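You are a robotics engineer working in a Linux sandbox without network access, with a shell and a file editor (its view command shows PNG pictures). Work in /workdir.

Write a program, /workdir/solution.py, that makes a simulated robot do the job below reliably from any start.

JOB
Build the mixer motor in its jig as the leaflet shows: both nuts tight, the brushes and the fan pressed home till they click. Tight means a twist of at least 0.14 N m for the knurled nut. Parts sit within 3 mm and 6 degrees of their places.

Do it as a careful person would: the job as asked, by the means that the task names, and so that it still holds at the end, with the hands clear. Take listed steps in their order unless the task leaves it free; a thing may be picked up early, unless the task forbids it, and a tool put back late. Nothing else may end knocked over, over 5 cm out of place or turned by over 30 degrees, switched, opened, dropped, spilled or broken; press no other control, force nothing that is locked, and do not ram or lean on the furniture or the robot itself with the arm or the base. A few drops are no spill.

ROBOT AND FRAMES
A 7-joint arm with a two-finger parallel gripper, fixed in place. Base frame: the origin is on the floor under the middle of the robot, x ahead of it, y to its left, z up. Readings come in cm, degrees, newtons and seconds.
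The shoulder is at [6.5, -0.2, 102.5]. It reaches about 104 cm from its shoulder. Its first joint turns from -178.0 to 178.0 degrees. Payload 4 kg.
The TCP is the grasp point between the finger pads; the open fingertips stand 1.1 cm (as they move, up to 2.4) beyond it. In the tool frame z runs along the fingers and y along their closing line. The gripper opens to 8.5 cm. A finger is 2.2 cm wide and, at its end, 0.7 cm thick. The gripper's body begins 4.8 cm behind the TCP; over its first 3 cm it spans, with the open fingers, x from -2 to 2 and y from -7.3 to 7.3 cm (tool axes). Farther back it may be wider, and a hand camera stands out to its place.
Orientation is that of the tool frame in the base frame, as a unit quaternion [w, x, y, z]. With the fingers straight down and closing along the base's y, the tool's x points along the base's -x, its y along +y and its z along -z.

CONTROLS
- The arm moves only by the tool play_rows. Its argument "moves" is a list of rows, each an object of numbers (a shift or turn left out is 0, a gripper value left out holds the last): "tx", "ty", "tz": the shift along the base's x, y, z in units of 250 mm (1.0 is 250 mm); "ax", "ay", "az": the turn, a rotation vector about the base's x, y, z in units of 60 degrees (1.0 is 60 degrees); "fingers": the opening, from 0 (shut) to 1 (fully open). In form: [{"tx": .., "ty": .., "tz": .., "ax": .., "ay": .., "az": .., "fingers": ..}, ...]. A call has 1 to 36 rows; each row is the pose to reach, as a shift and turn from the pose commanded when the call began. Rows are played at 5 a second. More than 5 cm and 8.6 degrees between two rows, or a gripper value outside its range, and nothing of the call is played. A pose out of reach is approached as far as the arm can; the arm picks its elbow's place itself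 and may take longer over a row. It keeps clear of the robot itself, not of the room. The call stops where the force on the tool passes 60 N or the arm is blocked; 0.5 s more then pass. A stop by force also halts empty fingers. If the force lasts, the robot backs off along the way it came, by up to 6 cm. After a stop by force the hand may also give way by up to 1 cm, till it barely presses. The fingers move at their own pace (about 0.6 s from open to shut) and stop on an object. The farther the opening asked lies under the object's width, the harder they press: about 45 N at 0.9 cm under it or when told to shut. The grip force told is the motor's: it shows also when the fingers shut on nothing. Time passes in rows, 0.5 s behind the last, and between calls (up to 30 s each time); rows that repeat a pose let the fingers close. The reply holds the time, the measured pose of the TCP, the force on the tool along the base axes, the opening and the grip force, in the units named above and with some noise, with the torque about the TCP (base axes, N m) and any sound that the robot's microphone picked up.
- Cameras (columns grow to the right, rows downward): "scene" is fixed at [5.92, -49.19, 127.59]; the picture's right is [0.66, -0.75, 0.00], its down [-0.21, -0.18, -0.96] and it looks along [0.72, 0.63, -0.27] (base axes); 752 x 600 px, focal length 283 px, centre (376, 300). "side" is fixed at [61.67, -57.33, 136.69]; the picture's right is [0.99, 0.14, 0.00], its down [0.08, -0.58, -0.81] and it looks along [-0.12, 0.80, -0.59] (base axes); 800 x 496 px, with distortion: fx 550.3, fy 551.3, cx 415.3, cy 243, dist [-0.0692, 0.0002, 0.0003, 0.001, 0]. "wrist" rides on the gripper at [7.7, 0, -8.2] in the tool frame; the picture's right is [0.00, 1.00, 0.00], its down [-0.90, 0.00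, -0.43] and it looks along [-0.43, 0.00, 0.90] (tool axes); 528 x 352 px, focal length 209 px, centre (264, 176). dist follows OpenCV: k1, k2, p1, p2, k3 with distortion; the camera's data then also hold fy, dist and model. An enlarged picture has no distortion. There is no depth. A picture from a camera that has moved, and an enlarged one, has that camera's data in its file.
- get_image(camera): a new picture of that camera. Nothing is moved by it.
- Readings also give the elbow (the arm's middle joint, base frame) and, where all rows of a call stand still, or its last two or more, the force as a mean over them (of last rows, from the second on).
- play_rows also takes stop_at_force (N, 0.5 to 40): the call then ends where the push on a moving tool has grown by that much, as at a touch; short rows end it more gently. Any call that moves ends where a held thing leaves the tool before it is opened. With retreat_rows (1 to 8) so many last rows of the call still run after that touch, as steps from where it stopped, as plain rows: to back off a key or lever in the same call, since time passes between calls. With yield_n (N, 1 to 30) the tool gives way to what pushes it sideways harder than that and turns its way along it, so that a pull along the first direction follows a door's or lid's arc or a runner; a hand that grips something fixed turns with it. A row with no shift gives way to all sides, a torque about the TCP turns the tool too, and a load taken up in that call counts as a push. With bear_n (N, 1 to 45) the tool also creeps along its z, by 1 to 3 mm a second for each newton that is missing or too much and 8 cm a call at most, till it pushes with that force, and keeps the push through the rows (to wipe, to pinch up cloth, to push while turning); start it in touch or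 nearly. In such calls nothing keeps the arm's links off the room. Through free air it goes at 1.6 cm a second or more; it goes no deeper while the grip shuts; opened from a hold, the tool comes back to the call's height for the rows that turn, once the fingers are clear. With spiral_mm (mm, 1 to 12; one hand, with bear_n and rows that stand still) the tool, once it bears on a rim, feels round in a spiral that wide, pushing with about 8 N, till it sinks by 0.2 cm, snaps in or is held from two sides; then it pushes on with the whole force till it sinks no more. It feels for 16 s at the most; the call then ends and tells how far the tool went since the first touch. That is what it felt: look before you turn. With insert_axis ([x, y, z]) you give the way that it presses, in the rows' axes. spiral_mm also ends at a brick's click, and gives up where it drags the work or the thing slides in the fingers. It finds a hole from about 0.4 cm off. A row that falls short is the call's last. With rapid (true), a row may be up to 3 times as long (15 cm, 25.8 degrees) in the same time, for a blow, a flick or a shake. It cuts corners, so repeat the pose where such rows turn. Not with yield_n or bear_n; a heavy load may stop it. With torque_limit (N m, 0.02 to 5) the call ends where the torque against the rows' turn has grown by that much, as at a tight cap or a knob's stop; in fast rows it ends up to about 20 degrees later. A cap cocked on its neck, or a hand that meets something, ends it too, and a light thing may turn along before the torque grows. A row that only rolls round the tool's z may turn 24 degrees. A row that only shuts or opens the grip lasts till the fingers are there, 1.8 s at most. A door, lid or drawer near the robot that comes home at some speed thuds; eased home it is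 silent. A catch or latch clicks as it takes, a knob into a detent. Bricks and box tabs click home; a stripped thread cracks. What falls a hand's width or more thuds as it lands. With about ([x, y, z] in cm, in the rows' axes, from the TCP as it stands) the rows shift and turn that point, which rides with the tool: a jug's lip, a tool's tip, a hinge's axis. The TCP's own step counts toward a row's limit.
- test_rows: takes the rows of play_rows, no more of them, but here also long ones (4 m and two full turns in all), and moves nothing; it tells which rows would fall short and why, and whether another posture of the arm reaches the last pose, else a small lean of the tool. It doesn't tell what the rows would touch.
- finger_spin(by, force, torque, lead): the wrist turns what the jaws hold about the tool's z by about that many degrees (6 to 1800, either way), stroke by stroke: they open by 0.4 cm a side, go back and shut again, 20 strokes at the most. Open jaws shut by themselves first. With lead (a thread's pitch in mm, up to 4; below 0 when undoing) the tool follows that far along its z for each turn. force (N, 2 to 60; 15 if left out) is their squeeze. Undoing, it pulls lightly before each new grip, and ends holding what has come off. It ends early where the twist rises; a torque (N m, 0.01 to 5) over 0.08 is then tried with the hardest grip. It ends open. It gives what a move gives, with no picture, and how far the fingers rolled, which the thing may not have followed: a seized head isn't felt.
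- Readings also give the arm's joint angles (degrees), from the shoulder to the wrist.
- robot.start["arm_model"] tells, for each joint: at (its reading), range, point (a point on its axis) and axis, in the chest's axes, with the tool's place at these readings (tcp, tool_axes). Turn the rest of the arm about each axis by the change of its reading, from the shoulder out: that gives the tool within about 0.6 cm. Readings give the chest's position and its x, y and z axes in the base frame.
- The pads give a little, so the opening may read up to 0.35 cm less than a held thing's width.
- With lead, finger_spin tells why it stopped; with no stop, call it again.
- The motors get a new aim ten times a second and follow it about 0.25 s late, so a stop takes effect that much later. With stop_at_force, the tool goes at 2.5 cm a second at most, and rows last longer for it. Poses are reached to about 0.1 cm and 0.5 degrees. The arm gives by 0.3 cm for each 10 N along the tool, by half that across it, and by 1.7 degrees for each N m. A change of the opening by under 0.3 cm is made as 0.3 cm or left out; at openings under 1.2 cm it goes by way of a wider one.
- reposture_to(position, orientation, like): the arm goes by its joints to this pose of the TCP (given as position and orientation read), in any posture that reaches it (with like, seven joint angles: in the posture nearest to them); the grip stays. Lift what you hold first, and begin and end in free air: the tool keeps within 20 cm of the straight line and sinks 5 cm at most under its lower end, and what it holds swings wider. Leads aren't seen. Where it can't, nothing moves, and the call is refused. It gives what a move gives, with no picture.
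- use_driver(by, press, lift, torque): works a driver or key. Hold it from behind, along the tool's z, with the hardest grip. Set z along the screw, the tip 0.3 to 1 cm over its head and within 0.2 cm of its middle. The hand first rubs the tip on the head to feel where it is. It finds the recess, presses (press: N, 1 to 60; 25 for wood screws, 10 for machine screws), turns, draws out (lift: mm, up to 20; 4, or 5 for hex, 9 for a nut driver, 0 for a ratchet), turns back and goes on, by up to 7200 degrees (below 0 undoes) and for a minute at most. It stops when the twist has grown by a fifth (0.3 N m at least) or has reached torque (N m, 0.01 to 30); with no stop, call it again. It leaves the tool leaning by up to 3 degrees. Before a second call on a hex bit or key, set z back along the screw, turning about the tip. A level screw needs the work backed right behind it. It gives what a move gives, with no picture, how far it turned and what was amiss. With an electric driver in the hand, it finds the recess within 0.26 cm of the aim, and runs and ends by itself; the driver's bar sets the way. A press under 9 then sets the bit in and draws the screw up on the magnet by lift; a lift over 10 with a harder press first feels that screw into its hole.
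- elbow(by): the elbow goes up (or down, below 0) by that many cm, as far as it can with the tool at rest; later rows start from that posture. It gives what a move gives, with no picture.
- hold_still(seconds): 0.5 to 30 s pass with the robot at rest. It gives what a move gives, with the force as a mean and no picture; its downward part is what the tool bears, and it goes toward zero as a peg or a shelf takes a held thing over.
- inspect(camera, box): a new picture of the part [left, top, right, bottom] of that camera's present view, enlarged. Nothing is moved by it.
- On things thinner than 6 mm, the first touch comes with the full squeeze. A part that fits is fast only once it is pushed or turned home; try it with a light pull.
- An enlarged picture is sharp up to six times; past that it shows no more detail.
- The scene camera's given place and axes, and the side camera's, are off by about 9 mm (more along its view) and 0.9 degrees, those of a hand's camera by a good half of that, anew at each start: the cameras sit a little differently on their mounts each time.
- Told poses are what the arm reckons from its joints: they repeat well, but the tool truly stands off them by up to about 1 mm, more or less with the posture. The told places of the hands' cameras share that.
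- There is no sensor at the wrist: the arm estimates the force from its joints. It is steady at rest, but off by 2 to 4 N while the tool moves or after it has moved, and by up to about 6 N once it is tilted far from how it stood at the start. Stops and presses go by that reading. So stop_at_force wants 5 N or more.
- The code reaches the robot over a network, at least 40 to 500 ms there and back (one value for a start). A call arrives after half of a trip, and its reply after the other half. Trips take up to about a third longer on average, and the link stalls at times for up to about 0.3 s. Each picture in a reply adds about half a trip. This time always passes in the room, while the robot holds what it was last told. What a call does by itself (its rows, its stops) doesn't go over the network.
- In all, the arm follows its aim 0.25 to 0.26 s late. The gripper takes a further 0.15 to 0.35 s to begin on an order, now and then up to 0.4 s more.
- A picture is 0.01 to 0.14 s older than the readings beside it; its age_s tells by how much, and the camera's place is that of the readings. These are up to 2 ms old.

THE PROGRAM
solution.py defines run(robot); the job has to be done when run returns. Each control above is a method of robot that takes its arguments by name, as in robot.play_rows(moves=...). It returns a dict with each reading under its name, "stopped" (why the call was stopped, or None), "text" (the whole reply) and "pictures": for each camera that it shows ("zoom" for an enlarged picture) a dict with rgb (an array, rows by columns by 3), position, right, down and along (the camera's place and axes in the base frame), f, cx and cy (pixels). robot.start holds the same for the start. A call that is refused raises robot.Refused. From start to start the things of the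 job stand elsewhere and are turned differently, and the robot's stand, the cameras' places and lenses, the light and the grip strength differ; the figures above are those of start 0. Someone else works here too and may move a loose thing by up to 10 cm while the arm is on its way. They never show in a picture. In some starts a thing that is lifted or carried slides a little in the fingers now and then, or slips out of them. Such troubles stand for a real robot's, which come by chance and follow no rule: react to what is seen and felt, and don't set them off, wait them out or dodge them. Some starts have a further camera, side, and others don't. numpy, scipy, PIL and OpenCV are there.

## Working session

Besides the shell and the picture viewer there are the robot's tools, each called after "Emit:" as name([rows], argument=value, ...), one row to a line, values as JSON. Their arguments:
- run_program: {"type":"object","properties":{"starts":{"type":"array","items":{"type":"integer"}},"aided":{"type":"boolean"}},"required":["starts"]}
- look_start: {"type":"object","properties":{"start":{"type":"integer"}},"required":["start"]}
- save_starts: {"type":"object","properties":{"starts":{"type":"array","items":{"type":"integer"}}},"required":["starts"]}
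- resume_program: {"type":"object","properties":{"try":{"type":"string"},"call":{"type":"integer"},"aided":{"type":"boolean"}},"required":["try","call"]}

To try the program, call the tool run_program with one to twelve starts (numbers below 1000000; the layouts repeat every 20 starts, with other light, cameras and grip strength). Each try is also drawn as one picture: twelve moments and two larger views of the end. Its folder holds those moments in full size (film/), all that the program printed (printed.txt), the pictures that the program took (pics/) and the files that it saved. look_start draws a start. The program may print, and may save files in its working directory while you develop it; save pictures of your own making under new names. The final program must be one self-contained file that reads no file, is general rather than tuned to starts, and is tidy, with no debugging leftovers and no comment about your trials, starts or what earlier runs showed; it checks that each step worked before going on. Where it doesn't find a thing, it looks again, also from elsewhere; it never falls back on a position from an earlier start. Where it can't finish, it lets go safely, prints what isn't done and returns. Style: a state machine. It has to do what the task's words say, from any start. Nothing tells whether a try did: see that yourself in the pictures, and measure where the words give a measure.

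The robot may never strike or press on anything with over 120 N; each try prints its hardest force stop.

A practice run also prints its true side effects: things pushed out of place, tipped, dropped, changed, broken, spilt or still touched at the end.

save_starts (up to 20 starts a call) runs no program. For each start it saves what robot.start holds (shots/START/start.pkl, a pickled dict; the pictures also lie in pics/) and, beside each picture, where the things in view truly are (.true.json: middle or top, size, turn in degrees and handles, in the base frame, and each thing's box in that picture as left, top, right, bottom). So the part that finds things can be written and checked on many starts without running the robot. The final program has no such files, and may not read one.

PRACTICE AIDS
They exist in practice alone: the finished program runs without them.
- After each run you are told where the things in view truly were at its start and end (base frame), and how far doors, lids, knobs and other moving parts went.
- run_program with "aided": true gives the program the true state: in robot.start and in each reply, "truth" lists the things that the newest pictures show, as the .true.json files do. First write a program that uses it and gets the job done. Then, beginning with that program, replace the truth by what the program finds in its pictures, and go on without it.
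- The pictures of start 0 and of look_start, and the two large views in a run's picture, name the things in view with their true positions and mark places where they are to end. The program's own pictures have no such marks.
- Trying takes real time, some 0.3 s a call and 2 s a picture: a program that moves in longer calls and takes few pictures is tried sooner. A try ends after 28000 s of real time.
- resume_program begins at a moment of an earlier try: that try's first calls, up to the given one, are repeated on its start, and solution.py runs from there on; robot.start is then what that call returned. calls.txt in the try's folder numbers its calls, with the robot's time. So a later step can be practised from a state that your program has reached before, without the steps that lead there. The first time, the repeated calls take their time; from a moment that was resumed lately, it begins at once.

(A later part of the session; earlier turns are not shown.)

Emit:
run_program(starts=[36,37,38,39,40,64,69,55,62,63,54,68], aided=true)

```text
start 36: the program ran to its end; ended at 1603 s after 706 calls; force stops 0; side effects: none; picture: runs/050_start36/film.png
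truly, at the start (base frame, cm): lower bracket middle [35.2, 62.4, 80.3], turned 80.0 degrees; sealed bearing middle [50.1, 35.2, 73.7], turned -45.0 degrees; mixer armature middle [16.8, 64.1, 73.8], turned 35.0 degrees; air baffle middle [5.9, 67.6, 72.8], turned -164.0 degrees; field coil middle [21.3, 47.5, 75.6], turned 162.0 degrees; upper bracket middle [33.4, 41.1, 73.7], turned -159.0 degrees; sealed bearing middle [54.3, 31.0, 73.7], turned -45.0 degrees; spacer sleeve middle [61.5, 39.2, 74.1], turned -75.0 degrees; spacer sleeve middle [42.8, 23.6, 74.1], turned 177.0 degrees; knurled nut middle [39.8, 28.7, 72.8], turned -124.0 degrees; carbon brush middle [54.2, 39.9, 72.7], turned -49.0 degrees; knurled nut middle [47.4, 22.4, 72.8], turned 19.0 degrees; carbon brush middle [73.4, 32.9, 72.7], turned -43.0 degrees; cooling fan middle [49.4, 47.3, 72.8], turned 179.0 degrees; parts board middle [51.8, 28.5, 73.0], turned -45.0 degrees
truly, at the end (base frame, cm): lower bracket middle [38.8, 45.8, 81.3], turned 134.0 degrees; sealed bearing middle [38.8, 45.8, 75.1], turned -36.0 degrees; mixer armature middle [38.8, 45.8, 82.6], turned 136.0 degrees; air baffle middle [38.8, 45.8, 77.5], turned -45.0 degrees; field coil middle [38.8, 45.8, 80.9], turned -45.0 degrees; upper bracket middle [38.8, 45.7, 86.9], turned -46.0 degrees; sealed bearing middle [38.8, 45.8, 88.9], turned 43.0 degrees; spacer sleeve middle [41.4, 43.0, 85.5], turned -5.0 degrees; spacer sleeve middle [36.1, 48.6, 85.5], turned -112.0 degrees; knurled nut middle [36.0, 48.6, 89.0], turned -82.0 degrees; carbon brush middle [36.4, 43.5, 86.0], turned -46.0 degrees; knurled nut middle [41.5, 43.0, 89.0], turned 57.0 degrees; carbon brush middle [41.1, 48.0, 86.0], turned 134.0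 degrees; cooling fan middle [38.8, 45.8, 90.9], turned -134.0 degrees; parts board middle [51.8, 28.5, 73.0], turned -45.0 degrees
done 14 None None

start 37: the program ran to its end; ended at 1706 s after 836 calls; force stops 0; side effects: none; picture: runs/050_start37/film.png
truly, at the start (base frame, cm): lower bracket middle [24.7, 54.8, 80.3], turned 172.0 degrees; sealed bearing middle [50.0, 36.0, 73.7], turned -50.0 degrees; mixer armature middle [31.9, 81.8, 73.8], turned 67.0 degrees; air baffle middle [43.1, 67.3, 72.8], turned -167.0 degrees; field coil middle [8.1, 75.0, 75.6], turned 20.0 degrees; upper bracket middle [48.1, 49.5, 73.7], turned 58.0 degrees; sealed bearing middle [53.9, 31.4, 73.7], turned -50.0 degrees; spacer sleeve middle [38.1, 36.3, 74.1], turned 49.0 degrees; spacer sleeve middle [71.2, 55.0, 74.1], turned 3.0 degrees; knurled nut middle [57.6, 21.7, 73.6], turned -21.0 degrees; carbon brush middle [56.1, 45.4, 72.7], turned -33.0 degrees; knurled nut middle [70.5, 22.4, 72.8], turned -51.0 degrees; carbon brush middle [61.8, 43.4, 72.7], turned -43.0 degrees; cooling fan middle [72.3, 29.2, 72.8], turned 135.0 degrees; drilled block middle [21.8, 71.3, 73.2], turned -45.0 degrees
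truly, at the end (base frame, cm): lower bracket middle [38.7, 45.8, 81.3], turned 134.0 degrees; mixer armature middle [38.8, 45.8, 82.6], turned 102.0 degrees; air baffle middle [38.8, 45.8, 77.5], turned 134.0 degrees; field coil middle [38.7, 45.8, 80.9], turned -46.0 degrees; upper bracket middle [38.7, 45.8, 86.9], turned 135.0 degrees; spacer sleeve middle [36.0, 48.6, 85.5], turned 120.0 degrees; spacer sleeve middle [41.5, 43.0, 85.5], turned 82.0 degrees; knurled nut middle [36.0, 48.6, 89.0], turned 38.0 degrees; carbon brush middle [36.4, 43.5, 86.0], turned -45.0 degrees; knurled nut middle [41.5, 43.0, 89.0], turned 9.0 degrees; carbon brush middle [41.1, 48.1, 86.0], turned 135.0 degrees; cooling fan middle [38.7, 45.8, 90.9], turned -135.0 degrees; parts board middle [51.2, 29.1, 73.0], turned -50.0 degrees
done 14 None the fan has slid in the fingers

start 38: the program ran to its end; ended at 1794 s after 766 calls; force stops 0; side effects: none; picture: runs/050_start38/film.png
truly, at the start (base frame, cm): lower bracket middle [26.4, 52.3, 80.3], turned -127.0 degrees; sealed bearing middle [52.3, 27.0, 73.7], turned -45.0 degrees; mixer armature middle [31.0, 34.7, 73.8], turned -163.0 degrees; air baffle middle [7.2, 69.2, 72.8], turned -2.0 degrees; field coil middle [46.3, 58.2, 75.6], turned 59.0 degrees; upper bracket middle [58.0, 37.7, 73.7], turned 89.0 degrees; sealed bearing middle [56.6, 22.8, 73.7], turned -45.0 degrees; spacer sleeve middle [39.7, 27.4, 74.1], turned -38.0 degrees; spacer sleeve middle [73.7, 37.3, 74.1], turned -127.0 degrees; knurled nut middle [62.5, 6.2, 72.8], turned -163.0 degrees; carbon brush middle [68.2, 31.3, 72.7], turned -35.0 degrees; knurled nut middle [41.1, 50.2, 72.8], turned 21.0 degrees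; carbon brush middle [68.8, 19.0, 72.7], turned -38.0 degrees; cooling fan middle [47.3, 22.3, 74.0], turned -125.0 degrees; drilled block middle [21.8, 64.2, 73.2], turned -45.0 degrees
truly, at the end (base frame, cm): lower bracket middle [38.8, 38.7, 81.3], turned 134.0 degrees; sealed bearing middle [38.8, 38.7, 75.1], turned -47.0 degrees; mixer armature middle [38.8, 38.7, 82.6], turned -101.0 degrees; air baffle middle [38.8, 38.7, 77.5], turned -45.0 degrees; field coil middle [38.8, 38.7, 80.9], turned 135.0 degrees; upper bracket middle [38.8, 38.8, 86.9], turned 134.0 degrees; sealed bearing middle [38.8, 38.8, 88.8], turned 59.0 degrees; spacer sleeve middle [41.5, 35.9, 85.5], turned -92.0 degrees; spacer sleeve middle [36.1, 41.5, 85.5], turned -172.0 degrees; knurled nut middle [36.0, 41.5, 89.0], turned -86.0 degrees; carbon brush middle [41.2, 41.1, 86.0], turned 134.0 degrees; knurled nut middle [41.5, 36.0, 89.0], turned 41.0 degrees; carbon brush middle [36.4, 36.5, 86.0], turned -46.0 degrees; cooling fan middle [38.8, 38.7, 90.9], turned -134.0 degrees; parts board middle [53.9, 20.6, 73.0], turned -45.0 degrees
done 14 None the upper bracket has slid in the fingers

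start 39: the program ran to its end; ended at 1768 s after 835 calls; force stops 0; side effects: none; picture: runs/050_start39/film.png
truly, at the start (base frame, cm): lower bracket middle [39.5, 62.3, 80.3], turned -150.0 degrees; sealed bearing middle [53.6, 31.7, 73.7], turned -45.0 degrees; mixer armature middle [53.4, 49.4, 73.8], turned 49.0 degrees; air baffle middle [12.2, 65.0, 72.8], turned -114.0 degrees; field coil middle [27.2, 53.4, 75.6], turned -158.0 degrees; upper bracket middle [69.2, 11.4, 73.7], turned 151.0 degrees; sealed bearing middle [57.8, 27.5, 73.7], turned -45.0 degrees; spacer sleeve middle [45.7, 22.1, 74.1], turned 10.0 degrees; spacer sleeve middle [33.4, 41.8, 74.1], turned 73.0 degrees; knurled nut middle [74.7, 38.7, 72.8], turned 70.0 degrees; carbon brush middle [67.1, 39.9, 72.7], turned -79.0 degrees; knurled nut middle [60.0, 35.3, 72.8], turned -54.0 degrees; carbon brush middle [73.4, 31.4, 72.7], turned -59.0 degrees; cooling fan middle [75.1, 28.5, 72.8], turned 70.0 degrees; drilled block middle [25.3, 67.8, 73.2], turned -45.0 degrees
truly, at the end (base frame, cm): lower bracket middle [42.3, 42.3, 81.3], turned 135.0 degrees; sealed bearing middle [42.3, 42.3, 75.1], turned -34.0 degrees; mixer armature middle [42.3, 42.3, 82.6], turned 106.0 degrees; air baffle middle [42.3, 42.3, 77.5], turned -46.0 degrees; field coil middle [42.3, 42.3, 80.9], turned -45.0 degrees; upper bracket middle [42.4, 42.3, 86.9], turned -45.0 degrees; sealed bearing middle [42.3, 42.3, 88.9], turned 17.0 degrees; spacer sleeve middle [39.6, 45.1, 85.5], turned 85.0 degrees; spacer sleeve middle [45.1, 39.5, 85.5], turned 76.0 degrees; knurled nut middle [39.6, 45.1, 89.0], turned 113.0 degrees; carbon brush middle [44.7, 44.6,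 86.0], turned 135.0 degrees; knurled nut middle [45.0, 39.5, 89.0], turned -6.0 degrees; carbon brush middle [40.0, 40.0, 86.0], turned -45.0 degrees; cooling fan middle [42.3, 42.3, 90.9], turned 166.0 degrees; parts board middle [55.3, 24.9, 73.0], turned -45.0 degrees
done 14 None the lower bearing is not fast

start 40: the program ran to its end; ended at 1616 s after 686 calls; force stops 0; side effects: none; picture: runs/050_start40/film.png
truly, at the start (base frame, cm): lower bracket middle [65.4, 28.6, 80.3], turned -40.0 degrees; sealed bearing middle [48.6, 6.5, 73.7], turned -92.0 degrees; mixer armature middle [45.2, 65.8, 73.8], turned 61.0 degrees; air baffle middle [43.6, 53.8, 72.8], turned 18.0 degrees; field coil middle [53.5, 39.3, 75.6], turned -100.0 degrees; upper bracket middle [41.6, 28.5, 73.7], turned -44.0 degrees; sealed bearing middle [48.4, 0.5, 73.7], turned -92.0 degrees; spacer sleeve middle [65.8, 19.4, 74.1], turned -167.0 degrees; spacer sleeve middle [57.8, 27.0, 74.1], turned -179.0 degrees; knurled nut middle [77.9, -7.8, 72.8], turned -47.0 degrees; carbon brush middle [65.5, 6.0, 72.7], turned -93.0 degrees; knurled nut middle [48.3, -12.9, 72.8], turned 24.0 degrees; carbon brush middle [62.4, -4.5, 72.7], turned -75.0 degrees; cooling fan middle [57.1, -10.6, 72.8], turned 50.0 degrees; drilled block middle [55.8, 55.0, 73.2], turned -90.0 degrees
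truly, at the end (base frame, cm): lower bracket middle [49.8, 25.0, 81.3], turned -91.0 degrees; sealed bearing middle [49.8, 25.0, 75.1], turned -52.0 degrees; mixer armature middle [49.8, 25.0, 82.6], turned 80.0 degrees; air baffle middle [49.8, 25.0, 77.5], turned 90.0 degrees; field coil middle [49.8, 25.0, 80.9], turned -90.0 degrees; upper bracket middle [49.8, 24.9, 86.9], turned -91.0 degrees; sealed bearing middle [49.8, 25.0, 88.9], turned -47.0 degrees; spacer sleeve middle [49.7, 21.1, 85.5], turned -125.0 degrees; spacer sleeve middle [49.8, 28.9, 85.5], turned -147.0 degrees; knurled nut middle [49.8, 21.1, 89.0], turned -5.0 degrees; carbon brush middle [46.5, 25.0, 86.0], turned -91.0 degrees; knurled nut middle [49.9, 28.9, 89.0], turned 60.0 degrees; carbon brush middle [53.1, 24.9, 86.0], turned 90.0 degrees; cooling fan middle [49.8, 25.0, 90.9], turned 120.0 degrees; parts board middle [44.9, 0.5, 73.0], turned -92.0 degrees
done 14 None None

start 64: the program ran to its end; ended at 1910 s after 866 calls; force stops 0; side effects: none; picture: runs/050_start64/film.png
truly, at the start (base frame, cm): lower bracket middle [28.5, 55.6, 80.3], turned 73.0 degrees; sealed bearing middle [42.8, 29.3, 73.7], turned -45.0 degrees; mixer armature middle [8.2, 73.8, 73.8], turned -37.0 degrees; air baffle middle [5.1, 54.9, 72.8], turned -149.0 degrees; field coil middle [16.2, 48.3, 75.6], turned -57.0 degrees; upper bracket middle [27.6, 34.1, 73.7], turned -135.0 degrees; sealed bearing middle [47.0, 25.0, 73.7], turned -45.0 degrees; spacer sleeve middle [39.2, 32.2, 73.2], turned -118.0 degrees; spacer sleeve middle [37.9, 16.3, 74.1], turned -92.0 degrees; knurled nut middle [61.0, 29.4, 72.8], turned 90.0 degrees; carbon brush middle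 [55.7, 40.0, 72.7], turned -42.0 degrees; knurled nut middle [55.5, 33.0, 72.8], turned 134.0 degrees; carbon brush middle [58.5, 36.4, 72.7], turned -52.0 degrees; cooling fan middle [46.1, 43.4, 72.8], turned -175.0 degrees; parts board middle [44.5, 22.5, 73.0], turned -45.0 degrees
truly, at the end (base frame, cm): lower bracket middle [31.7, 38.8, 81.3], turned 134.0 degrees; sealed bearing middle [31.7, 38.7, 75.1], turned -6.0 degrees; mixer armature middle [31.7, 38.7, 82.6], turned -135.0 degrees; air baffle middle [31.7, 38.7, 77.5], turned -46.0 degrees; field coil middle [31.7, 38.7, 80.9], turned -46.0 degrees; upper bracket middle [31.7, 38.7, 86.9], turned -46.0 degrees; sealed bearing middle [31.7, 38.8, 88.8], turned -16.0 degrees; spacer sleeve middle [29.0, 41.5, 85.5], turned -96.0 degrees; spacer sleeve middle [34.4, 35.9, 85.5], turned -117.0 degrees; knurled nut middle [34.4, 36.0, 89.0], turned 142.0 degrees; carbon brush middle [29.3, 36.4, 86.0], turned -46.0 degrees; knurled nut middle [28.9, 41.5, 89.0], turned -175.0 degrees; carbon brush middle [34.0, 41.0, 86.0], turned 134.0 degrees; cooling fan middle [31.7, 38.7, 90.9], turned -105.0 degrees; parts board middle [44.5, 22.5, 73.0], turned -45.0 degrees
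done 14 None the brush has slid in the fingers

start 69: the program ran to its end; ended at 1612 s after 754 calls; force stops 0; side effects: none; picture: runs/050_start69/film.png
truly, at the start (base frame, cm): lower bracket middle [39.7, 67.7, 80.3], turned 36.0 degrees; sealed bearing middle [57.1, 35.2, 73.7], turned -45.0 degrees; mixer armature middle [42.8, 78.6, 73.8], turned -137.0 degrees; air baffle middle [14.6, 68.1, 72.8], turned -74.0 degrees; field coil middle [50.4, 58.1, 75.6], turned -127.0 degrees; upper bracket middle [65.4, 39.9, 73.7], turned 37.0 degrees; sealed bearing middle [61.4, 31.0, 73.7], turned -45.0 degrees; spacer sleeve middle [55.1, 51.1, 74.1], turned -122.0 degrees; spacer sleeve middle [38.6, 41.2, 74.1], turned 107.0 degrees; knurled nut middle [68.0, 20.3, 72.8], turned 55.0 degrees; carbon brush middle [70.5, 33.8, 72.7], turned -45.0 degrees; knurled nut middle [41.0, 37.9, 72.8], turned 68.0 degrees; carbon brush middle [74.1, 30.2, 72.7], turned -45.0 degrees; cooling fan middle [70.4, 29.7, 73.6], turned -109.0 degrees; parts board middle [58.9, 28.5, 73.0], turned -45.0 degrees
truly, at the end (base frame, cm): lower bracket middle [45.8, 45.8, 81.3], turned -46.0 degrees; mixer armature middle [45.8, 45.8, 82.6], turned 169.0 degrees; air baffle middle [45.9, 45.8, 77.5], turned -46.0 degrees; field coil middle [45.9, 45.8, 80.9], turned -46.0 degrees; upper bracket middle [45.8, 45.9, 86.9], turned 134.0 degrees; spacer sleeve middle [43.1, 48.6, 85.5], turned -64.0 degrees; spacer sleeve middle [48.6, 43.1, 85.5], turned 99.0 degrees; knurled nut middle [43.1, 48.6, 89.0], turned 178.0 degrees; carbon brush middle [48.2, 48.2, 86.0], turned 134.0 degrees; knurled nut middle [48.5, 43.0, 89.0], turned 43.0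 degrees; carbon brush middle [43.5, 43.6, 86.0], turned -46.0 degrees; cooling fan middle [45.8, 45.9, 90.9], turned -74.0 degrees; parts board middle [58.9, 28.6, 73.0], turned -45.0 degrees
done 14 None None

start 55: the program ran to its end; ended at 1754 s after 727 calls; force stops 0; side effects: none; picture: runs/050_start55/film.png
truly, at the start (base frame, cm): lower bracket middle [28.2, 64.2, 80.3], turned -118.0 degrees; sealed bearing middle [43.0, 28.2, 73.7], turned -45.0 degrees; mixer armature middle [5.2, 72.8, 73.8], turned 133.0 degrees; air baffle middle [-0.1, 64.2, 72.9], turned 61.0 degrees; field coil middle [19.4, 45.4, 75.6], turned -110.0 degrees; upper bracket middle [38.8, 53.1, 73.7], turned -45.0 degrees; sealed bearing middle [47.2, 23.9, 73.7], turned -45.0 degrees; spacer sleeve middle [61.2, 21.2, 74.1], turned 41.0 degrees; spacer sleeve middle [26.6, 32.4, 74.1], turned 62.0 degrees; knurled nut middle [76.7, 32.7, 72.8], turned -166.0 degrees; carbon brush middle [62.0, 32.8, 72.7], turned -32.0 degrees; carbon brush middle [59.6, 24.7, 72.7], turned -50.0 degrees; cooling fan middle [48.9, 8.0, 72.8], turned -54.0 degrees; parts board middle [44.8, 21.4, 73.0], turned -45.0 degrees
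truly, at the end (base frame, cm): lower bracket middle [31.7, 38.8, 81.3], turned 135.0 degrees; mixer armature middle [31.7, 38.8, 82.6], turned -135.0 degrees; air baffle middle [31.7, 38.7, 77.5], turned 135.0 degrees; field coil middle [31.7, 38.7, 80.9], turned -45.0 degrees; upper bracket middle [31.7, 38.8, 86.9], turned -45.0 degrees; spacer sleeve middle [29.0, 41.6, 85.5], turned 125.0 degrees; spacer sleeve middle [34.5, 36.0, 85.5], turned 49.0 degrees; knurled nut middle [28.9, 41.5, 89.0], turned -100.0 degrees; carbon brush middle [34.1, 41.1, 86.0], turned 135.0 degrees; knurled nut middle [34.4, 36.0, 89.0], turned -112.0 degrees; carbon brush middle [29.4, 36.5, 86.0], turned -45.0 degrees; cooling fan middle [31.7, 38.8, 90.9], turned 105.0 degrees; parts board middle [44.8, 21.4, 73.0], turned -45.0 degrees
done 14 None None

start 62: the program ran to its end; ended at 662 s after 415 calls; force stops 0; side effects: none; picture: runs/050_start62/film.png
truly, at the start (base frame, cm): lower bracket middle [8.2, 80.3, 80.3], turned -126.0 degrees; sealed bearing middle [44.1, 33.1, 73.7], turned -34.0 degrees; mixer armature middle [30.6, 62.4, 73.8], turned -123.0 degrees; air baffle middle [2.5, 67.0, 72.8], turned -34.0 degrees; field coil middle [19.9, 60.4, 75.6], turned 147.0 degrees; upper bracket middle [48.3, 54.6, 73.7], turned -106.0 degrees; sealed bearing middle [49.1, 29.7, 73.7], turned -34.0 degrees; spacer sleeve middle [47.8, 26.2, 74.9], turned 175.0 degrees; spacer sleeve middle [26.1, 40.5, 72.6], turned -44.0 degrees; knurled nut middle [39.6, 50.5, 72.8], turned -28.0 degrees; carbon brush middle [51.3, 40.2, 72.7], turned -22.0 degrees; knurled nut middle [21.4, 44.7, 72.8], turned 73.0 degrees; carbon brush middle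 [58.5, 34.2, 72.7], turned -47.0 degrees; cooling fan middle [66.4, 33.2, 72.8], turned 58.0 degrees; parts board middle [47.1, 26.8, 73.0], turned -34.0 degrees
truly, at the end (base frame, cm): lower bracket middle [31.7, 45.8, 81.3], turned 135.0 degrees; sealed bearing middle [31.7, 45.9, 75.1], turned -15.0 degrees; mixer armature middle [31.7, 45.9, 82.6], turned 135.0 degrees; air baffle middle [31.7, 45.9, 77.5], turned -45.0 degrees; field coil middle [31.7, 45.9, 80.9], turned 135.0 degrees; upper bracket middle [48.3, 54.6, 73.7], turned -106.0 degrees; sealed bearing middle [49.1, 29.7, 73.7], turned -34.0 degrees; spacer sleeve middle [47.8, 26.2, 74.9], turned 175.0 degrees; spacer sleeve middle [18.6, 58.7, 72.6], turned -180.0 degrees; knurled nut middle [39.6, 50.5, 72.8], turned -28.0 degrees; carbon brush middle [51.3, 40.2, 72.7], turned -22.0 degrees; knurled nut middle [21.4, 44.7, 72.8], turned 73.0 degrees; carbon brush middle [58.5, 34.2, 72.7], turned -47.0 degrees; cooling fan middle [66.4, 33.2, 72.8], turned 58.0 degrees
done 5 None there is no way to grasp the sleeve

start 63: the program ran to its end; ended at 1796 s after 800 calls; force stops 0; side effects: none; picture: runs/050_start63/film.png
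truly, at the start (base frame, cm): lower bracket middle [20.1, 60.5, 80.3], turned -160.0 degrees; sealed bearing middle [46.5, 38.8, 73.7], turned -45.0 degrees; mixer armature middle [37.5, 59.9, 73.8], turned 75.0 degrees; air baffle middle [5.9, 68.6, 72.8], turned -45.0 degrees; field coil middle [43.4, 67.3, 75.6], turned 142.0 degrees; upper bracket middle [42.4, 52.0, 73.7], turned -149.0 degrees; sealed bearing middle [50.8, 34.5, 73.7], turned -45.0 degrees; spacer sleeve middle [19.5, 50.3, 74.1], turned -149.0 degrees; spacer sleeve middle [33.4, 36.5, 74.1], turned -144.0 degrees; knurled nut middle [24.2, 49.5, 72.8], turned -159.0 degrees; carbon brush middle [59.4, 37.2, 72.7], turned -50.0 degrees; knurled nut middle [62.6, 46.0, 72.8], turned -173.0 degrees; carbon brush middle [66.2, 43.6, 72.7], turned -30.0 degrees; cooling fan middle [56.3, 18.0, 72.8], turned -105.0 degrees; parts board middle [48.3, 32.1, 73.0], turned -45.0 degrees
truly, at the end (base frame, cm): lower bracket middle [35.2, 49.4, 81.3], turned 134.0 degrees; mixer armature middle [35.2, 49.4, 82.6], turned 120.0 degrees; air baffle middle [35.2, 49.3, 77.5], turned -46.0 degrees; field coil middle [35.2, 49.4, 80.9], turned 134.0 degrees; upper bracket middle [35.2, 49.4, 86.9], turned -46.0 degrees; sealed bearing middle [35.2, 49.4, 88.9], turned -37.0 degrees; spacer sleeve middle [32.4, 52.2, 85.5], turned -121.0 degrees; spacer sleeve middle [37.9, 46.6, 85.5], turned -79.0 degrees; knurled nut middle [37.9, 46.6, 89.0], turned -148.0 degrees; carbon brush middle [37.5, 51.7, 86.0], turned 134.0 degrees; knurled nut middle [32.5, 52.2, 89.0], turned -107.0 degrees; carbon brush middle [32.8, 47.1, 86.0], turned -46.0 degrees; cooling fan middle [35.2, 49.4, 90.9], turned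 -15.0 degrees; parts board middle [48.2, 32.1, 73.0], turned -45.0 degrees
done 14 None None

start 54: the program ran to its end; ended at 2128 s after 1075 calls; force stops 0; side effects: none; picture: runs/050_start54/film.png
truly, at the start (base frame, cm): lower bracket middle [24.0, 75.3, 80.3], turned 118.0 degrees; sealed bearing middle [37.7, 37.7, 73.7], turned -45.0 degrees; mixer armature middle [31.7, 66.0, 73.8], turned -167.0 degrees; air baffle middle [2.8, 68.3, 72.8], turned -51.0 degrees; field coil middle [15.5, 58.4, 75.6], turned 47.0 degrees; upper bracket middle [46.0, 52.8, 73.7], turned 31.0 degrees; sealed bearing middle [41.9, 33.4, 73.7], turned -45.0 degrees; spacer sleeve middle [49.2, 60.3, 74.1], turned -53.0 degrees; spacer sleeve middle [17.7, 46.2, 74.1], turned -175.0 degrees; knurled nut middle [16.0, 50.3, 72.8], turned -50.0 degrees; carbon brush middle [47.6, 39.3, 72.7], turned -13.0 degrees; knurled nut middle [35.4, 53.7, 72.8], turned 157.0 degrees; carbon brush middle [53.2, 39.0, 72.7], turned -44.0 degrees; cooling fan middle [58.0, 23.7, 72.8], turned 4.0 degrees; parts board middle [39.5, 31.0, 73.0], turned -45.0 degrees
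truly, at the end (base frame, cm): lower bracket middle [28.1, 49.4, 81.3], turned 135.0 degrees; sealed bearing middle [28.1, 49.4, 75.1], turned -124.0 degrees; mixer armature middle [28.1, 49.4, 82.6], turned 135.0 degrees; air baffle middle [28.1, 49.4, 77.5], turned -45.0 degrees; field coil middle [28.1, 49.4, 80.9], turned 135.0 degrees; upper bracket middle [28.1, 49.4, 86.9], turned 134.0 degrees; sealed bearing middle [28.1, 49.4, 88.9], turned -6.0 degrees; spacer sleeve middle [30.8, 46.6, 85.5], turned -5.0 degrees; spacer sleeve middle [25.4, 52.1, 85.5], turned -147.0 degrees; knurled nut middle [30.9, 46.6, 89.0], turned -33.0 degrees; carbon brush middle [25.8, 47.1, 86.0], turned -46.0 degrees; knurled nut middle [25.4, 52.2, 89.0], turned 176.0 degrees; carbon brush middle [30.5, 51.7, 86.0], turned 135.0 degrees; cooling fan middle [28.1, 49.4, 90.9], turned 76.0 degrees; parts board middle [39.7, 34.2, 73.0], turned -52.0 degrees
done 14 None the air baffle is not where it was seen

start 68: the program ran to its end; ended at 1461 s after 660 calls; force stops 0; side effects: none; picture: runs/050_start68/film.png
truly, at the start (base frame, cm): lower bracket middle [67.3, 32.8, 80.3], turned 66.0 degrees; sealed bearing middle [54.1, 25.2, 73.7], turned -42.0 degrees; mixer armature middle [31.3, 41.8, 73.8], turned 136.0 degrees; air baffle middle [23.4, 46.7, 72.8], turned 72.0 degrees; field coil middle [38.5, 57.3, 75.6], turned -97.0 degrees; upper bracket middle [58.9, 45.0, 73.7], turned 142.0 degrees; sealed bearing middle [58.6, 21.2, 73.7], turned -42.0 degrees; spacer sleeve middle [64.7, 5.1, 74.1], turned 125.0 degrees; spacer sleeve middle [33.1, 29.8, 74.1], turned 123.0 degrees; knurled nut middle [51.4, 39.7, 72.8], turned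 -162.0 degrees; carbon brush middle [67.1, 23.2, 72.7], turned -45.0 degrees; knurled nut middle [39.3, 24.4, 72.8], turned -134.0 degrees; carbon brush middle [73.3, 28.0, 72.7], turned -22.0 degrees; cooling fan middle [76.2, 22.5, 72.8], turned -167.0 degrees; parts board middle [56.3, 18.6, 73.0], turned -42.0 degrees
truly, at the end (base frame, cm): lower bracket middle [42.3, 35.2, 81.3], turned 136.0 degrees; sealed bearing middle [42.3, 35.2, 75.1], turned -25.0 degrees; mixer armature middle [42.3, 35.2, 82.7], turned 45.0 degrees; air baffle middle [42.2, 35.3, 77.5], turned -44.0 degrees; field coil middle [42.3, 35.3, 80.9], turned 136.0 degrees; upper bracket middle [42.3, 35.2, 86.9], turned 136.0 degrees; sealed bearing middle [42.3, 35.2, 88.9], turned -19.0 degrees; spacer sleeve middle [45.0, 32.4, 85.5], turned 105.0 degrees; spacer sleeve middle [39.5, 37.9, 85.5], turned 31.0 degrees; knurled nut middle [39.5, 38.0, 89.0], turned -120.0 degrees; carbon brush middle [40.0, 32.9, 86.0], turned -44.0 degrees; knurled nut middle [45.1, 32.5, 89.0], turned 163.0 degrees; carbon brush middle [44.6, 37.6, 86.0], turned 135.0 degrees; cooling fan middle [42.3, 35.2, 90.9], turned 165.0 degrees; parts board middle [56.3, 18.6, 73.0], turned -42.0 degrees
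done 14 None None
```

```bash
cd /workdir; ./tr 050 12 150
```

```text
--- 36: done 14 None None
[2] REPOSTURE joints=[58.1 19.  12.7 75.4 -4.2 86.2  4.1] how=[45.  0.  0.]
[500] STOP finger_spin the twist at the wrist rose to the torque asked for
[537] STOP finger_spin the twist at the wrist rose to the torque asked for
--- 37: done 14 None the fan has slid in the fingers
[2] REPOSTURE joints=[92.6 19.   9.1 75.3 -3.1 86.1  2.8] how=[45.  0.  0.]
[162] MOVED upper bracket [52.0, 54.2, 73.8] 0 from (48.1, 49.5, 73.7) tcp [38.39, 45.55, 77.72]
[285] SLID kind=armature by=2.14 unsure=True
[286] TROUBLE in aim: the armature has slid in the fingers 
[287] SLID kind=armature by=0.03 unsure=True
[287] TROUBLE in bring: the armature has slid too far in the fingers 
[289] SLID kind=armature by=0.07 unsure=True
[292] SLID kind=armature by=0.21 unsure=True
[297] SLID kind=armature by=2.10 unsure=True
[478] TROUBLE in choose: the upper bracket is not where it was seen 
[649] STOP finger_spin the twist at the wrist rose to the torque asked for
[687] STOP finger_spin the twist at the wrist rose to the torque asked for
--- 38: done 14 None the upper bracket has slid in the fingers
[2] REPOSTURE joints=[71.6 19.  -0.1 75.3 -0.1 85.8  0.3] how=[45.  0.  0.]
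[126] STOP play_rows stopped in row 3: the held thing left the tool; the commanded pose is now the measured one
[126] LOST width=1.16 asked=1.20 at=[51.87 26.52 77.5 ] text=stopped in row 3: the held thing left the tool; the commanded pose is now the measured on
[126] TROUBLE in pick: the part slipped out of the fingers 
[294] SLID kind=field coil by=0.65 unsure=False
[295] TROUBLE in aim: the field coil has slid in the fingers 
[455] SLID kind=upper bracket by=0.71 unsure=False
[456] TROUBLE in aim: the upper bracket has slid in the fingers 
[562] STOP finger_spin the twist at the wrist rose to the torque asked for
[598] STOP finger_spin the twist at the wrist rose to the torque asked for
--- 39: done 14 None the lower bearing is not fast
[2] REPOSTURE joints=[82.5 18.9 11.9 75.6 -4.  86.   4. ] how=[45.  0.  0.]
[183] TROUBLE in verify: the lower bearing is not fast 
[516] STOP finger_spin the twist at the wrist rose to the torque asked for
[574] STOP finger_spin the twist at the wrist rose to the torque asked for
[692] SLID kind=brush by=0.65 unsure=False
--- 40: done 14 None None
[2] REPOSTURE joints=[69.5 18.8  6.2 75.5 -2.1 85.9  2.2] how=[45.  0.  0.]
[478] STOP finger_spin the twist at the wrist rose to the torque asked for
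[514] STOP finger_spin the twist at the wrist rose to the torque asked for
--- 54: done 14 None the air baffle is not where it was seen
[2] REPOSTURE joints=[39.1 18.9 12.9 75.8 -4.3 85.9  4.3] how=[45.  0.  0.]
[124] TROUBLE in pick: the fingers missed the bearing 
[140] TROUBLE in pick: the fingers missed the bearing 
[156] TROUBLE in pick: the fingers missed the bearing 
[157] JOINTS [55.5, 18.4, 13.0, 73.7, 175.7, -88.1, -112.8]
[158] REPOSTURE joints=[53.6 18.4 10.  73.5 -3.  87.9 65.9] how=[45.   0.  63.2]
[169] MOVED sealed bearing [37.4, 38.6, 73.7] 0 from (37.9, 38.1, 73.7) tcp [38.47, 37.66, 76.5]
[169] MOVED sealed bearing [41.7, 34.3, 73.7] 0 from (42.1, 33.8, 73.7) tcp [38.47, 37.66, 76.5]
[169] MOVED parts board [39.2, 31.9, 73.0] 0 from (39.6, 31.4, 73.0) tcp [38.47, 37.66, 76.5]
[171] TROUBLE in pick: the fingers missed the bearing 
[216] MOVED sealed bearing [38.1, 39.6, 73.7] 0 from (37.4, 38.6, 73.7) tcp [36.99, 38.12, 76.32]
[216] MOVED sealed bearing [42.0, 35.0, 73.7] 0 from (41.7, 34.3, 73.7) tcp [36.99, 38.12, 76.32]
--- 55: done 14 None None
[2] REPOSTURE joints=[15.8 19.  12.8 75.5 -4.  86.1  4. ] how=[45.  0.  0.]
[515] STOP finger_spin the twist at the wrist rose to the torque asked for
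[576] STOP finger_spin the twist at the wrist rose to the torque asked for
--- 62: done 5 None there is no way to grasp the sleeve
[2] REPOSTURE joints=[69.3 18.9 12.8 75.6 -4.3 86.   4.4] how=[45.  0.  0.]
[354] TROUBLE in plan: there is no way to grasp the sleeve 
[359] TROUBLE in plan: there is no way to grasp the sleeve 
[364] TROUBLE in plan: there is no way to grasp the sleeve 
[369] TROUBLE in plan: there is no way to grasp the sleeve 
[374] TROUBLE in plan: there is no way to grasp the sleeve 
[379] TROUBLE in plan: there is no way to grasp the sleeve 
[384] TROUBLE in plan: there is no way to grasp the sleeve 
[389] TROUBLE in plan: there is no way to grasp the sleeve 
[394] TROUBLE in plan: there is no way to grasp the sleeve 
[399] TROUBLE in plan: there is no way to grasp the sleeve 
[404] TROUBLE in plan: there is no way to grasp the sleeve 
--- 63: done 14 None None
[2] REPOSTURE joints=[60.  18.7 12.5 75.9 -4.1 85.7  4.2] how=[45.  0.  0.]
[537] STOP finger_spin the twist at the wrist rose to the torque asked for
[594] STOP finger_spin the twist at the wrist rose to the torque asked for
--- 64: done 14 None the brush has slid in the fingers
[2] REPOSTURE joints=[50.8 18.8 13.2 75.9 -4.3 85.8  4.4] how=[45.  0.  0.]
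[192] MOVED air baffle [4.2, 60.7, 72.8] 0 from (5.1, 54.9, 72.8) tcp [5.11, 54.91, 79.12]
[193] TROUBLE in pick: the air baffle is no longer there 
[199] TROUBLE in choose: the air baffle is not where it was seen 
[396] TROUBLE in set_down: the arm fell short 
[400] JOINTS [45.1, 71.0, -108.1, 81.4, -99.5, -117.4, 175.6]
[401] TROUBLE in set_down: the arm fell short 
[414] REPOSTURE joints=[ 77.2  18.7   9.7  73.1  -3.2  88.5 -43.8] how=[ 45.     0.   -46.82]
[464] SLID kind=sleeve by=0.36 unsure=False
[465] TROUBLE in aim: the sleeve has slid in the fingers 
[597] STOP finger_spin the twist at the wrist rose to the torque asked for
[630] STOP finger_spin the twist at the wrist rose to the torque asked for
--- 68: done 14 None None
[2] REPOSTURE joints=[42.7 19.  11.6 75.5 -3.8 86.   3.5] how=[45.  0.  0.]
[454] STOP finger_spin the twist at the wrist rose to the torque asked for
[487] STOP finger_spin the twist at the wrist rose to the torque asked for
--- 69: done 14 None None
[2] REPOSTURE joints=[10.  18.8 13.7 75.7 -4.5 86.   4.6] how=[45.  0.  0.]
[492] STOP finger_spin the twist at the wrist rose to the torque asked for
[531] STOP finger_spin the twist at the wrist rose to the torque asked for
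[556] SLID kind=brush by=0.19 unsure=False
[664] SLID kind=brush by=0.22 unsure=False
```

```bash
cd /workdir && grep -n "choose sleeve" runs/050_start62/log.txt | head -2; ./lg 050 62 235 340 "aimed" 190 | head -60; ls runs/050_start62 | grep "_5_" | head -20
```

```text
160:[277] == choose sleeve t=492
173:[303] == choose sleeve t=547
[241] anchor x=[0. -0.03 -0.03 -0.01 0. -0.1] share=0.59
[241] anchor x=[0. -0.02 -0.01 0. 0. 0.06] share=0.64
[242] verified field coil share 0.55 at [31.68 45.94 80.69] moved [0.01 0.08 -0.13] rot [-0.8 -0.13 0.48] TRUE [31.7, 45.9, 80.9] tilt 0 local=[-0.01 0.03 4.15] tilt=0.81
[242] == choose armature t=435
[247] located armature share 0.54 at [30.54 62.46 73.72] moved [0.04 0. 0.22] rot [-4.18 2.72 0.38] TRUE [30.6, 62.4, 73.8] tilt 90 flat=True
[247] grasp kind=armature staging=False pitch=60 hold=[-1.51 0.55 13.43] polar=[72.42 67.76 75.26 -32.84 -5.09 70.62]
[249] pre-grasp armature share 0.58 at [30.55 62.41 73.7] moved [0.01 -0.05 -0.02] rot [0.02 0.03 0.05] 
[252] closed width=2.36 want=2.38 force=[-1.1 1.5 -0.3] err=[-0.09 0.01 0.01]
[253] in hand armature share 0.52 at [30.64 62.34 73.68] moved [0.09 -0.07 -0.02] rot [0.32 -0.08 0.13] by=0.15 slid=[-0.13 -0.04 0.05] turn=[-0.29 0.08 -0.]
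[255] in hand armature share 0.62 at [30.67 62.35 77.64] moved [0.03 0.06 3.94] rot [0.53 0.05 0.15] by=0.05 slid=[-0.01 -0.02 -0.01] turn=[-0.41 -0.06 -0.]
[255] placing cost=0.10 drop=0 polar=[61.63 51.18 87.38 -31.17 -50.77 -31.73]
[257] == aim armature t=457
[258] hand fit shares=[0.51 0.49 0.44]
[258] in hand armature share 0.51 at [31.69 45.82 94.29] moved [1.03 -16.47 16.63] rot [99.22 10.63 -78.47] by=0.04 slid=[-0.02 -0. 0.01] turn=[-0.15 -0.09 -0.]
[259] anchor x=[-0.01 -0.02 -0. -0. -0.01 -0.01] share=0.69
[266] hand fit shares=[0.52 0.41 0.44]
[266] in hand armature share 0.52 at [31.79 45.85 93.51] moved [0.12 0.04 -0.77] rot [0.74 -0.26 -0.05] by=0.01 slid=[0. -0. -0.] turn=[-0.06 -0. -0.]
[269] inserted short=0.03 force=[-1.1 1.8 -2.8] off=[0. 0.02 0.03]
[276] anchor x=[0.01 0.03 0.03 -0.03 0.02 -0.09] share=0.55
[276] anchor x=[0.02 -0.02 -0.04 0. 0.04 -0.07] share=0.61
[277] verified armature share 0.51 at [31.72 45.88 82.52] moved [0.05 0.02 -0.07] rot [0.25 -0.2 0.01] TRUE [31.7, 45.9, 82.6] tilt 0 local=[0.02 0.09 0.73] tilt=0.29
[277] == choose sleeve t=492
[283] located sleeve share 0.69 at [26.11 40.53 72.49] moved [0.02 0.08 -0.] rot [-0. -0. 2.07] TRUE [26.1, 40.5, 72.6] tilt 90 flat=True
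[283] grasp kind=sleeve staging=True pitch=-100 hold=[-2.26 -0. 2.8] polar=[63.35 45.91 74.75 -2.94 -9.56 162.89]
[286] pre-grasp sleeve share 0.85 at [26.12 40.47 72.49] moved [0.02 -0.06 0.] rot [0.02 -0.02 -0.03] 
[291] closed width=1.20 want=1.20 force=[0.9 0. 1.1] err=[-0.03 0. 0.02]
[292] in hand sleeve share 0.82 at [26.11 40.5 72.47] moved [-0.02 0.03 -0.02] rot [0.03 -0.05 -0.] by=0.03 slid=[-0. -0.03 -0.] turn=[-0.01 -0.06 -0.]
[293] == set_down sleeve t=527
[294] in hand sleeve share 0.82 at [26.15 40.54 76.47] moved [0.03 0.07 3.98] rot [0.16 -0.19 -0.03] by=0.02 slid=[0.01 -0. -0.02] turn=[-0.01 -0.26 -0.]
[294] set down back=False at=[18.51 57.99 74.75] polar=[77.83 59.32 74.75 -2.11 9.7 12.28]
[297] in hand sleeve share 0.79 at [18.49 58.61 75.41] moved [-7.7 18.07 -1.08] rot [0.11 0.48 -136.05] by=0.01 slid=[-0. -0. -0.01] turn=[-0. 0.05 -0.]
[301] in hand sleeve share 0.82 at [18.49 58.67 72.49] moved [0.01 0.07 -2.93] rot [-0.04 -0.08 -0.04] by=0.02 slid=[0. -0.01 0.01] turn=[-0.01 -0.13 -0.]
[303] == choose sleeve t=547
[309] located sleeve share 0.64 at [18.28 58.71 72.49] moved [-0.16 0.02 -0.01] rot [-0.21 -0.12 -179.9] TRUE [18.3, 58.7, 72.6] tilt 90 flat=True
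[309] grasp kind=sleeve staging=True pitch=90 hold=[-2.11 0. 3.2] polar=[78.4 61.06 74.6 0. -0. 11.92]
[311] pre-grasp sleeve share 0.80 at [18.28 58.68 72.49] moved [-0.01 -0.03 0.] rot [-0.02 -0. -0.05] 
[313] closed width=1.24 want=1.20 force=[-0.1 0.4 1.] err=[-0.03 0.03 0.]
[314] in hand sleeve share 0.80 at [18.26 58.65 72.47] moved [-0.02 -0.03 -0.02] rot [-0.05 0. -0.08] by=0.02 slid=[-0.01 -0.01 -0.] turn=[0. -0.08 0.]
[315] == set_down sleeve t=579
[316] in hand sleeve share 0.80 at [18.22 58.67 76.47] moved [-0. 0. 3.98] rot [-0.28 0.04 -0.07] by=0.02 slid=[0.01 -0. -0.] turn=[0. -0.35 0.]
[316] set down back=False at=[18.5 59.82 74.59] polar=[78.2 61.11 74.59 0.1 -0.45 12.24]
[318] in hand sleeve share 0.80 at [18.61 58.73 75.47] moved [0.4 0.09 -1.03] rot [0.49 -0.68 -0.57] by=0.00 slid=[-0. 0. -0.] turn=[0. 0.03 0.]
[322] in hand sleeve share 0.82 at [18.48 58.7 72.51] moved [-0.1 -0.01 -2.96] rot [0.04 0.49 0.51] by=0.00 slid=[0. 0. 0.] turn=[0. -0.1 0.]
[324] == choose sleeve t=591
[330] located sleeve share 0.69 at [18.07 58.74 72.49] moved [-0.38 0.05 -0.03] rot [0.1 0.01 0.21] TRUE [18.1, 58.7, 72.6] tilt 90 flat=True
[330] grasp kind=sleeve staging=True pitch=90 hold=[-2.11 0. 3.2] polar=[78.6 61.04 74.6 -0. 0. 11.8]
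[332] pre-grasp sleeve share 0.79 at [18.07 58.72 72.49] moved [-0. -0.01 0.] rot [0.01 0. -0.07] 
[337] closed width=1.20 want=1.20 force=[-0.8 0.2 -1.2] err=[-0.03 -0.01 -0.1]
[338] in hand sleeve share 0.79 at [18.05 58.68 72.48] moved [-0.02 -0.04 -0.01] rot [-0.04 -0.01 -0.06] by=0.04 slid=[-0.03 -0.01 -0.] turn=[0. -0.08 0.]
[339] == set_down sleeve t=622
[340] in hand sleeve share 0.74 at [18.07 58.74 76.52] moved [0.05 0.05 4.02] rot [-0.25 -0.02 -0.03] by=0.02 slid=[0.01 -0. -0.] turn=[0. -0.31 0.]
[340] set down back=False at=[18.49 59.8 74.56] polar=[78.2 61.09 74.56 0.17 -0.78 12.25]
s0277_5_choose.pkl
s0283_5_pick.pkl
s0283_5_plan.pkl
s0293_5_set_down.pkl
s0303_5_choose.pkl
s0309_5_pick.pkl
s0309_5_plan.pkl
s0315_5_set_down.pkl
s0324_5_choose.pkl
s0330_5_pick.pkl
s0330_5_plan.pkl
s0339_5_set_down.pkl
s0348_5_choose.pkl
s0354_5_choose.pkl
s0354_5_plan.pkl
s0354_5_recover.pkl
s0359_5_choose.pkl
s0359_5_plan.pkl
s0359_5_recover.pkl
s0364_5_choose.pkl
```

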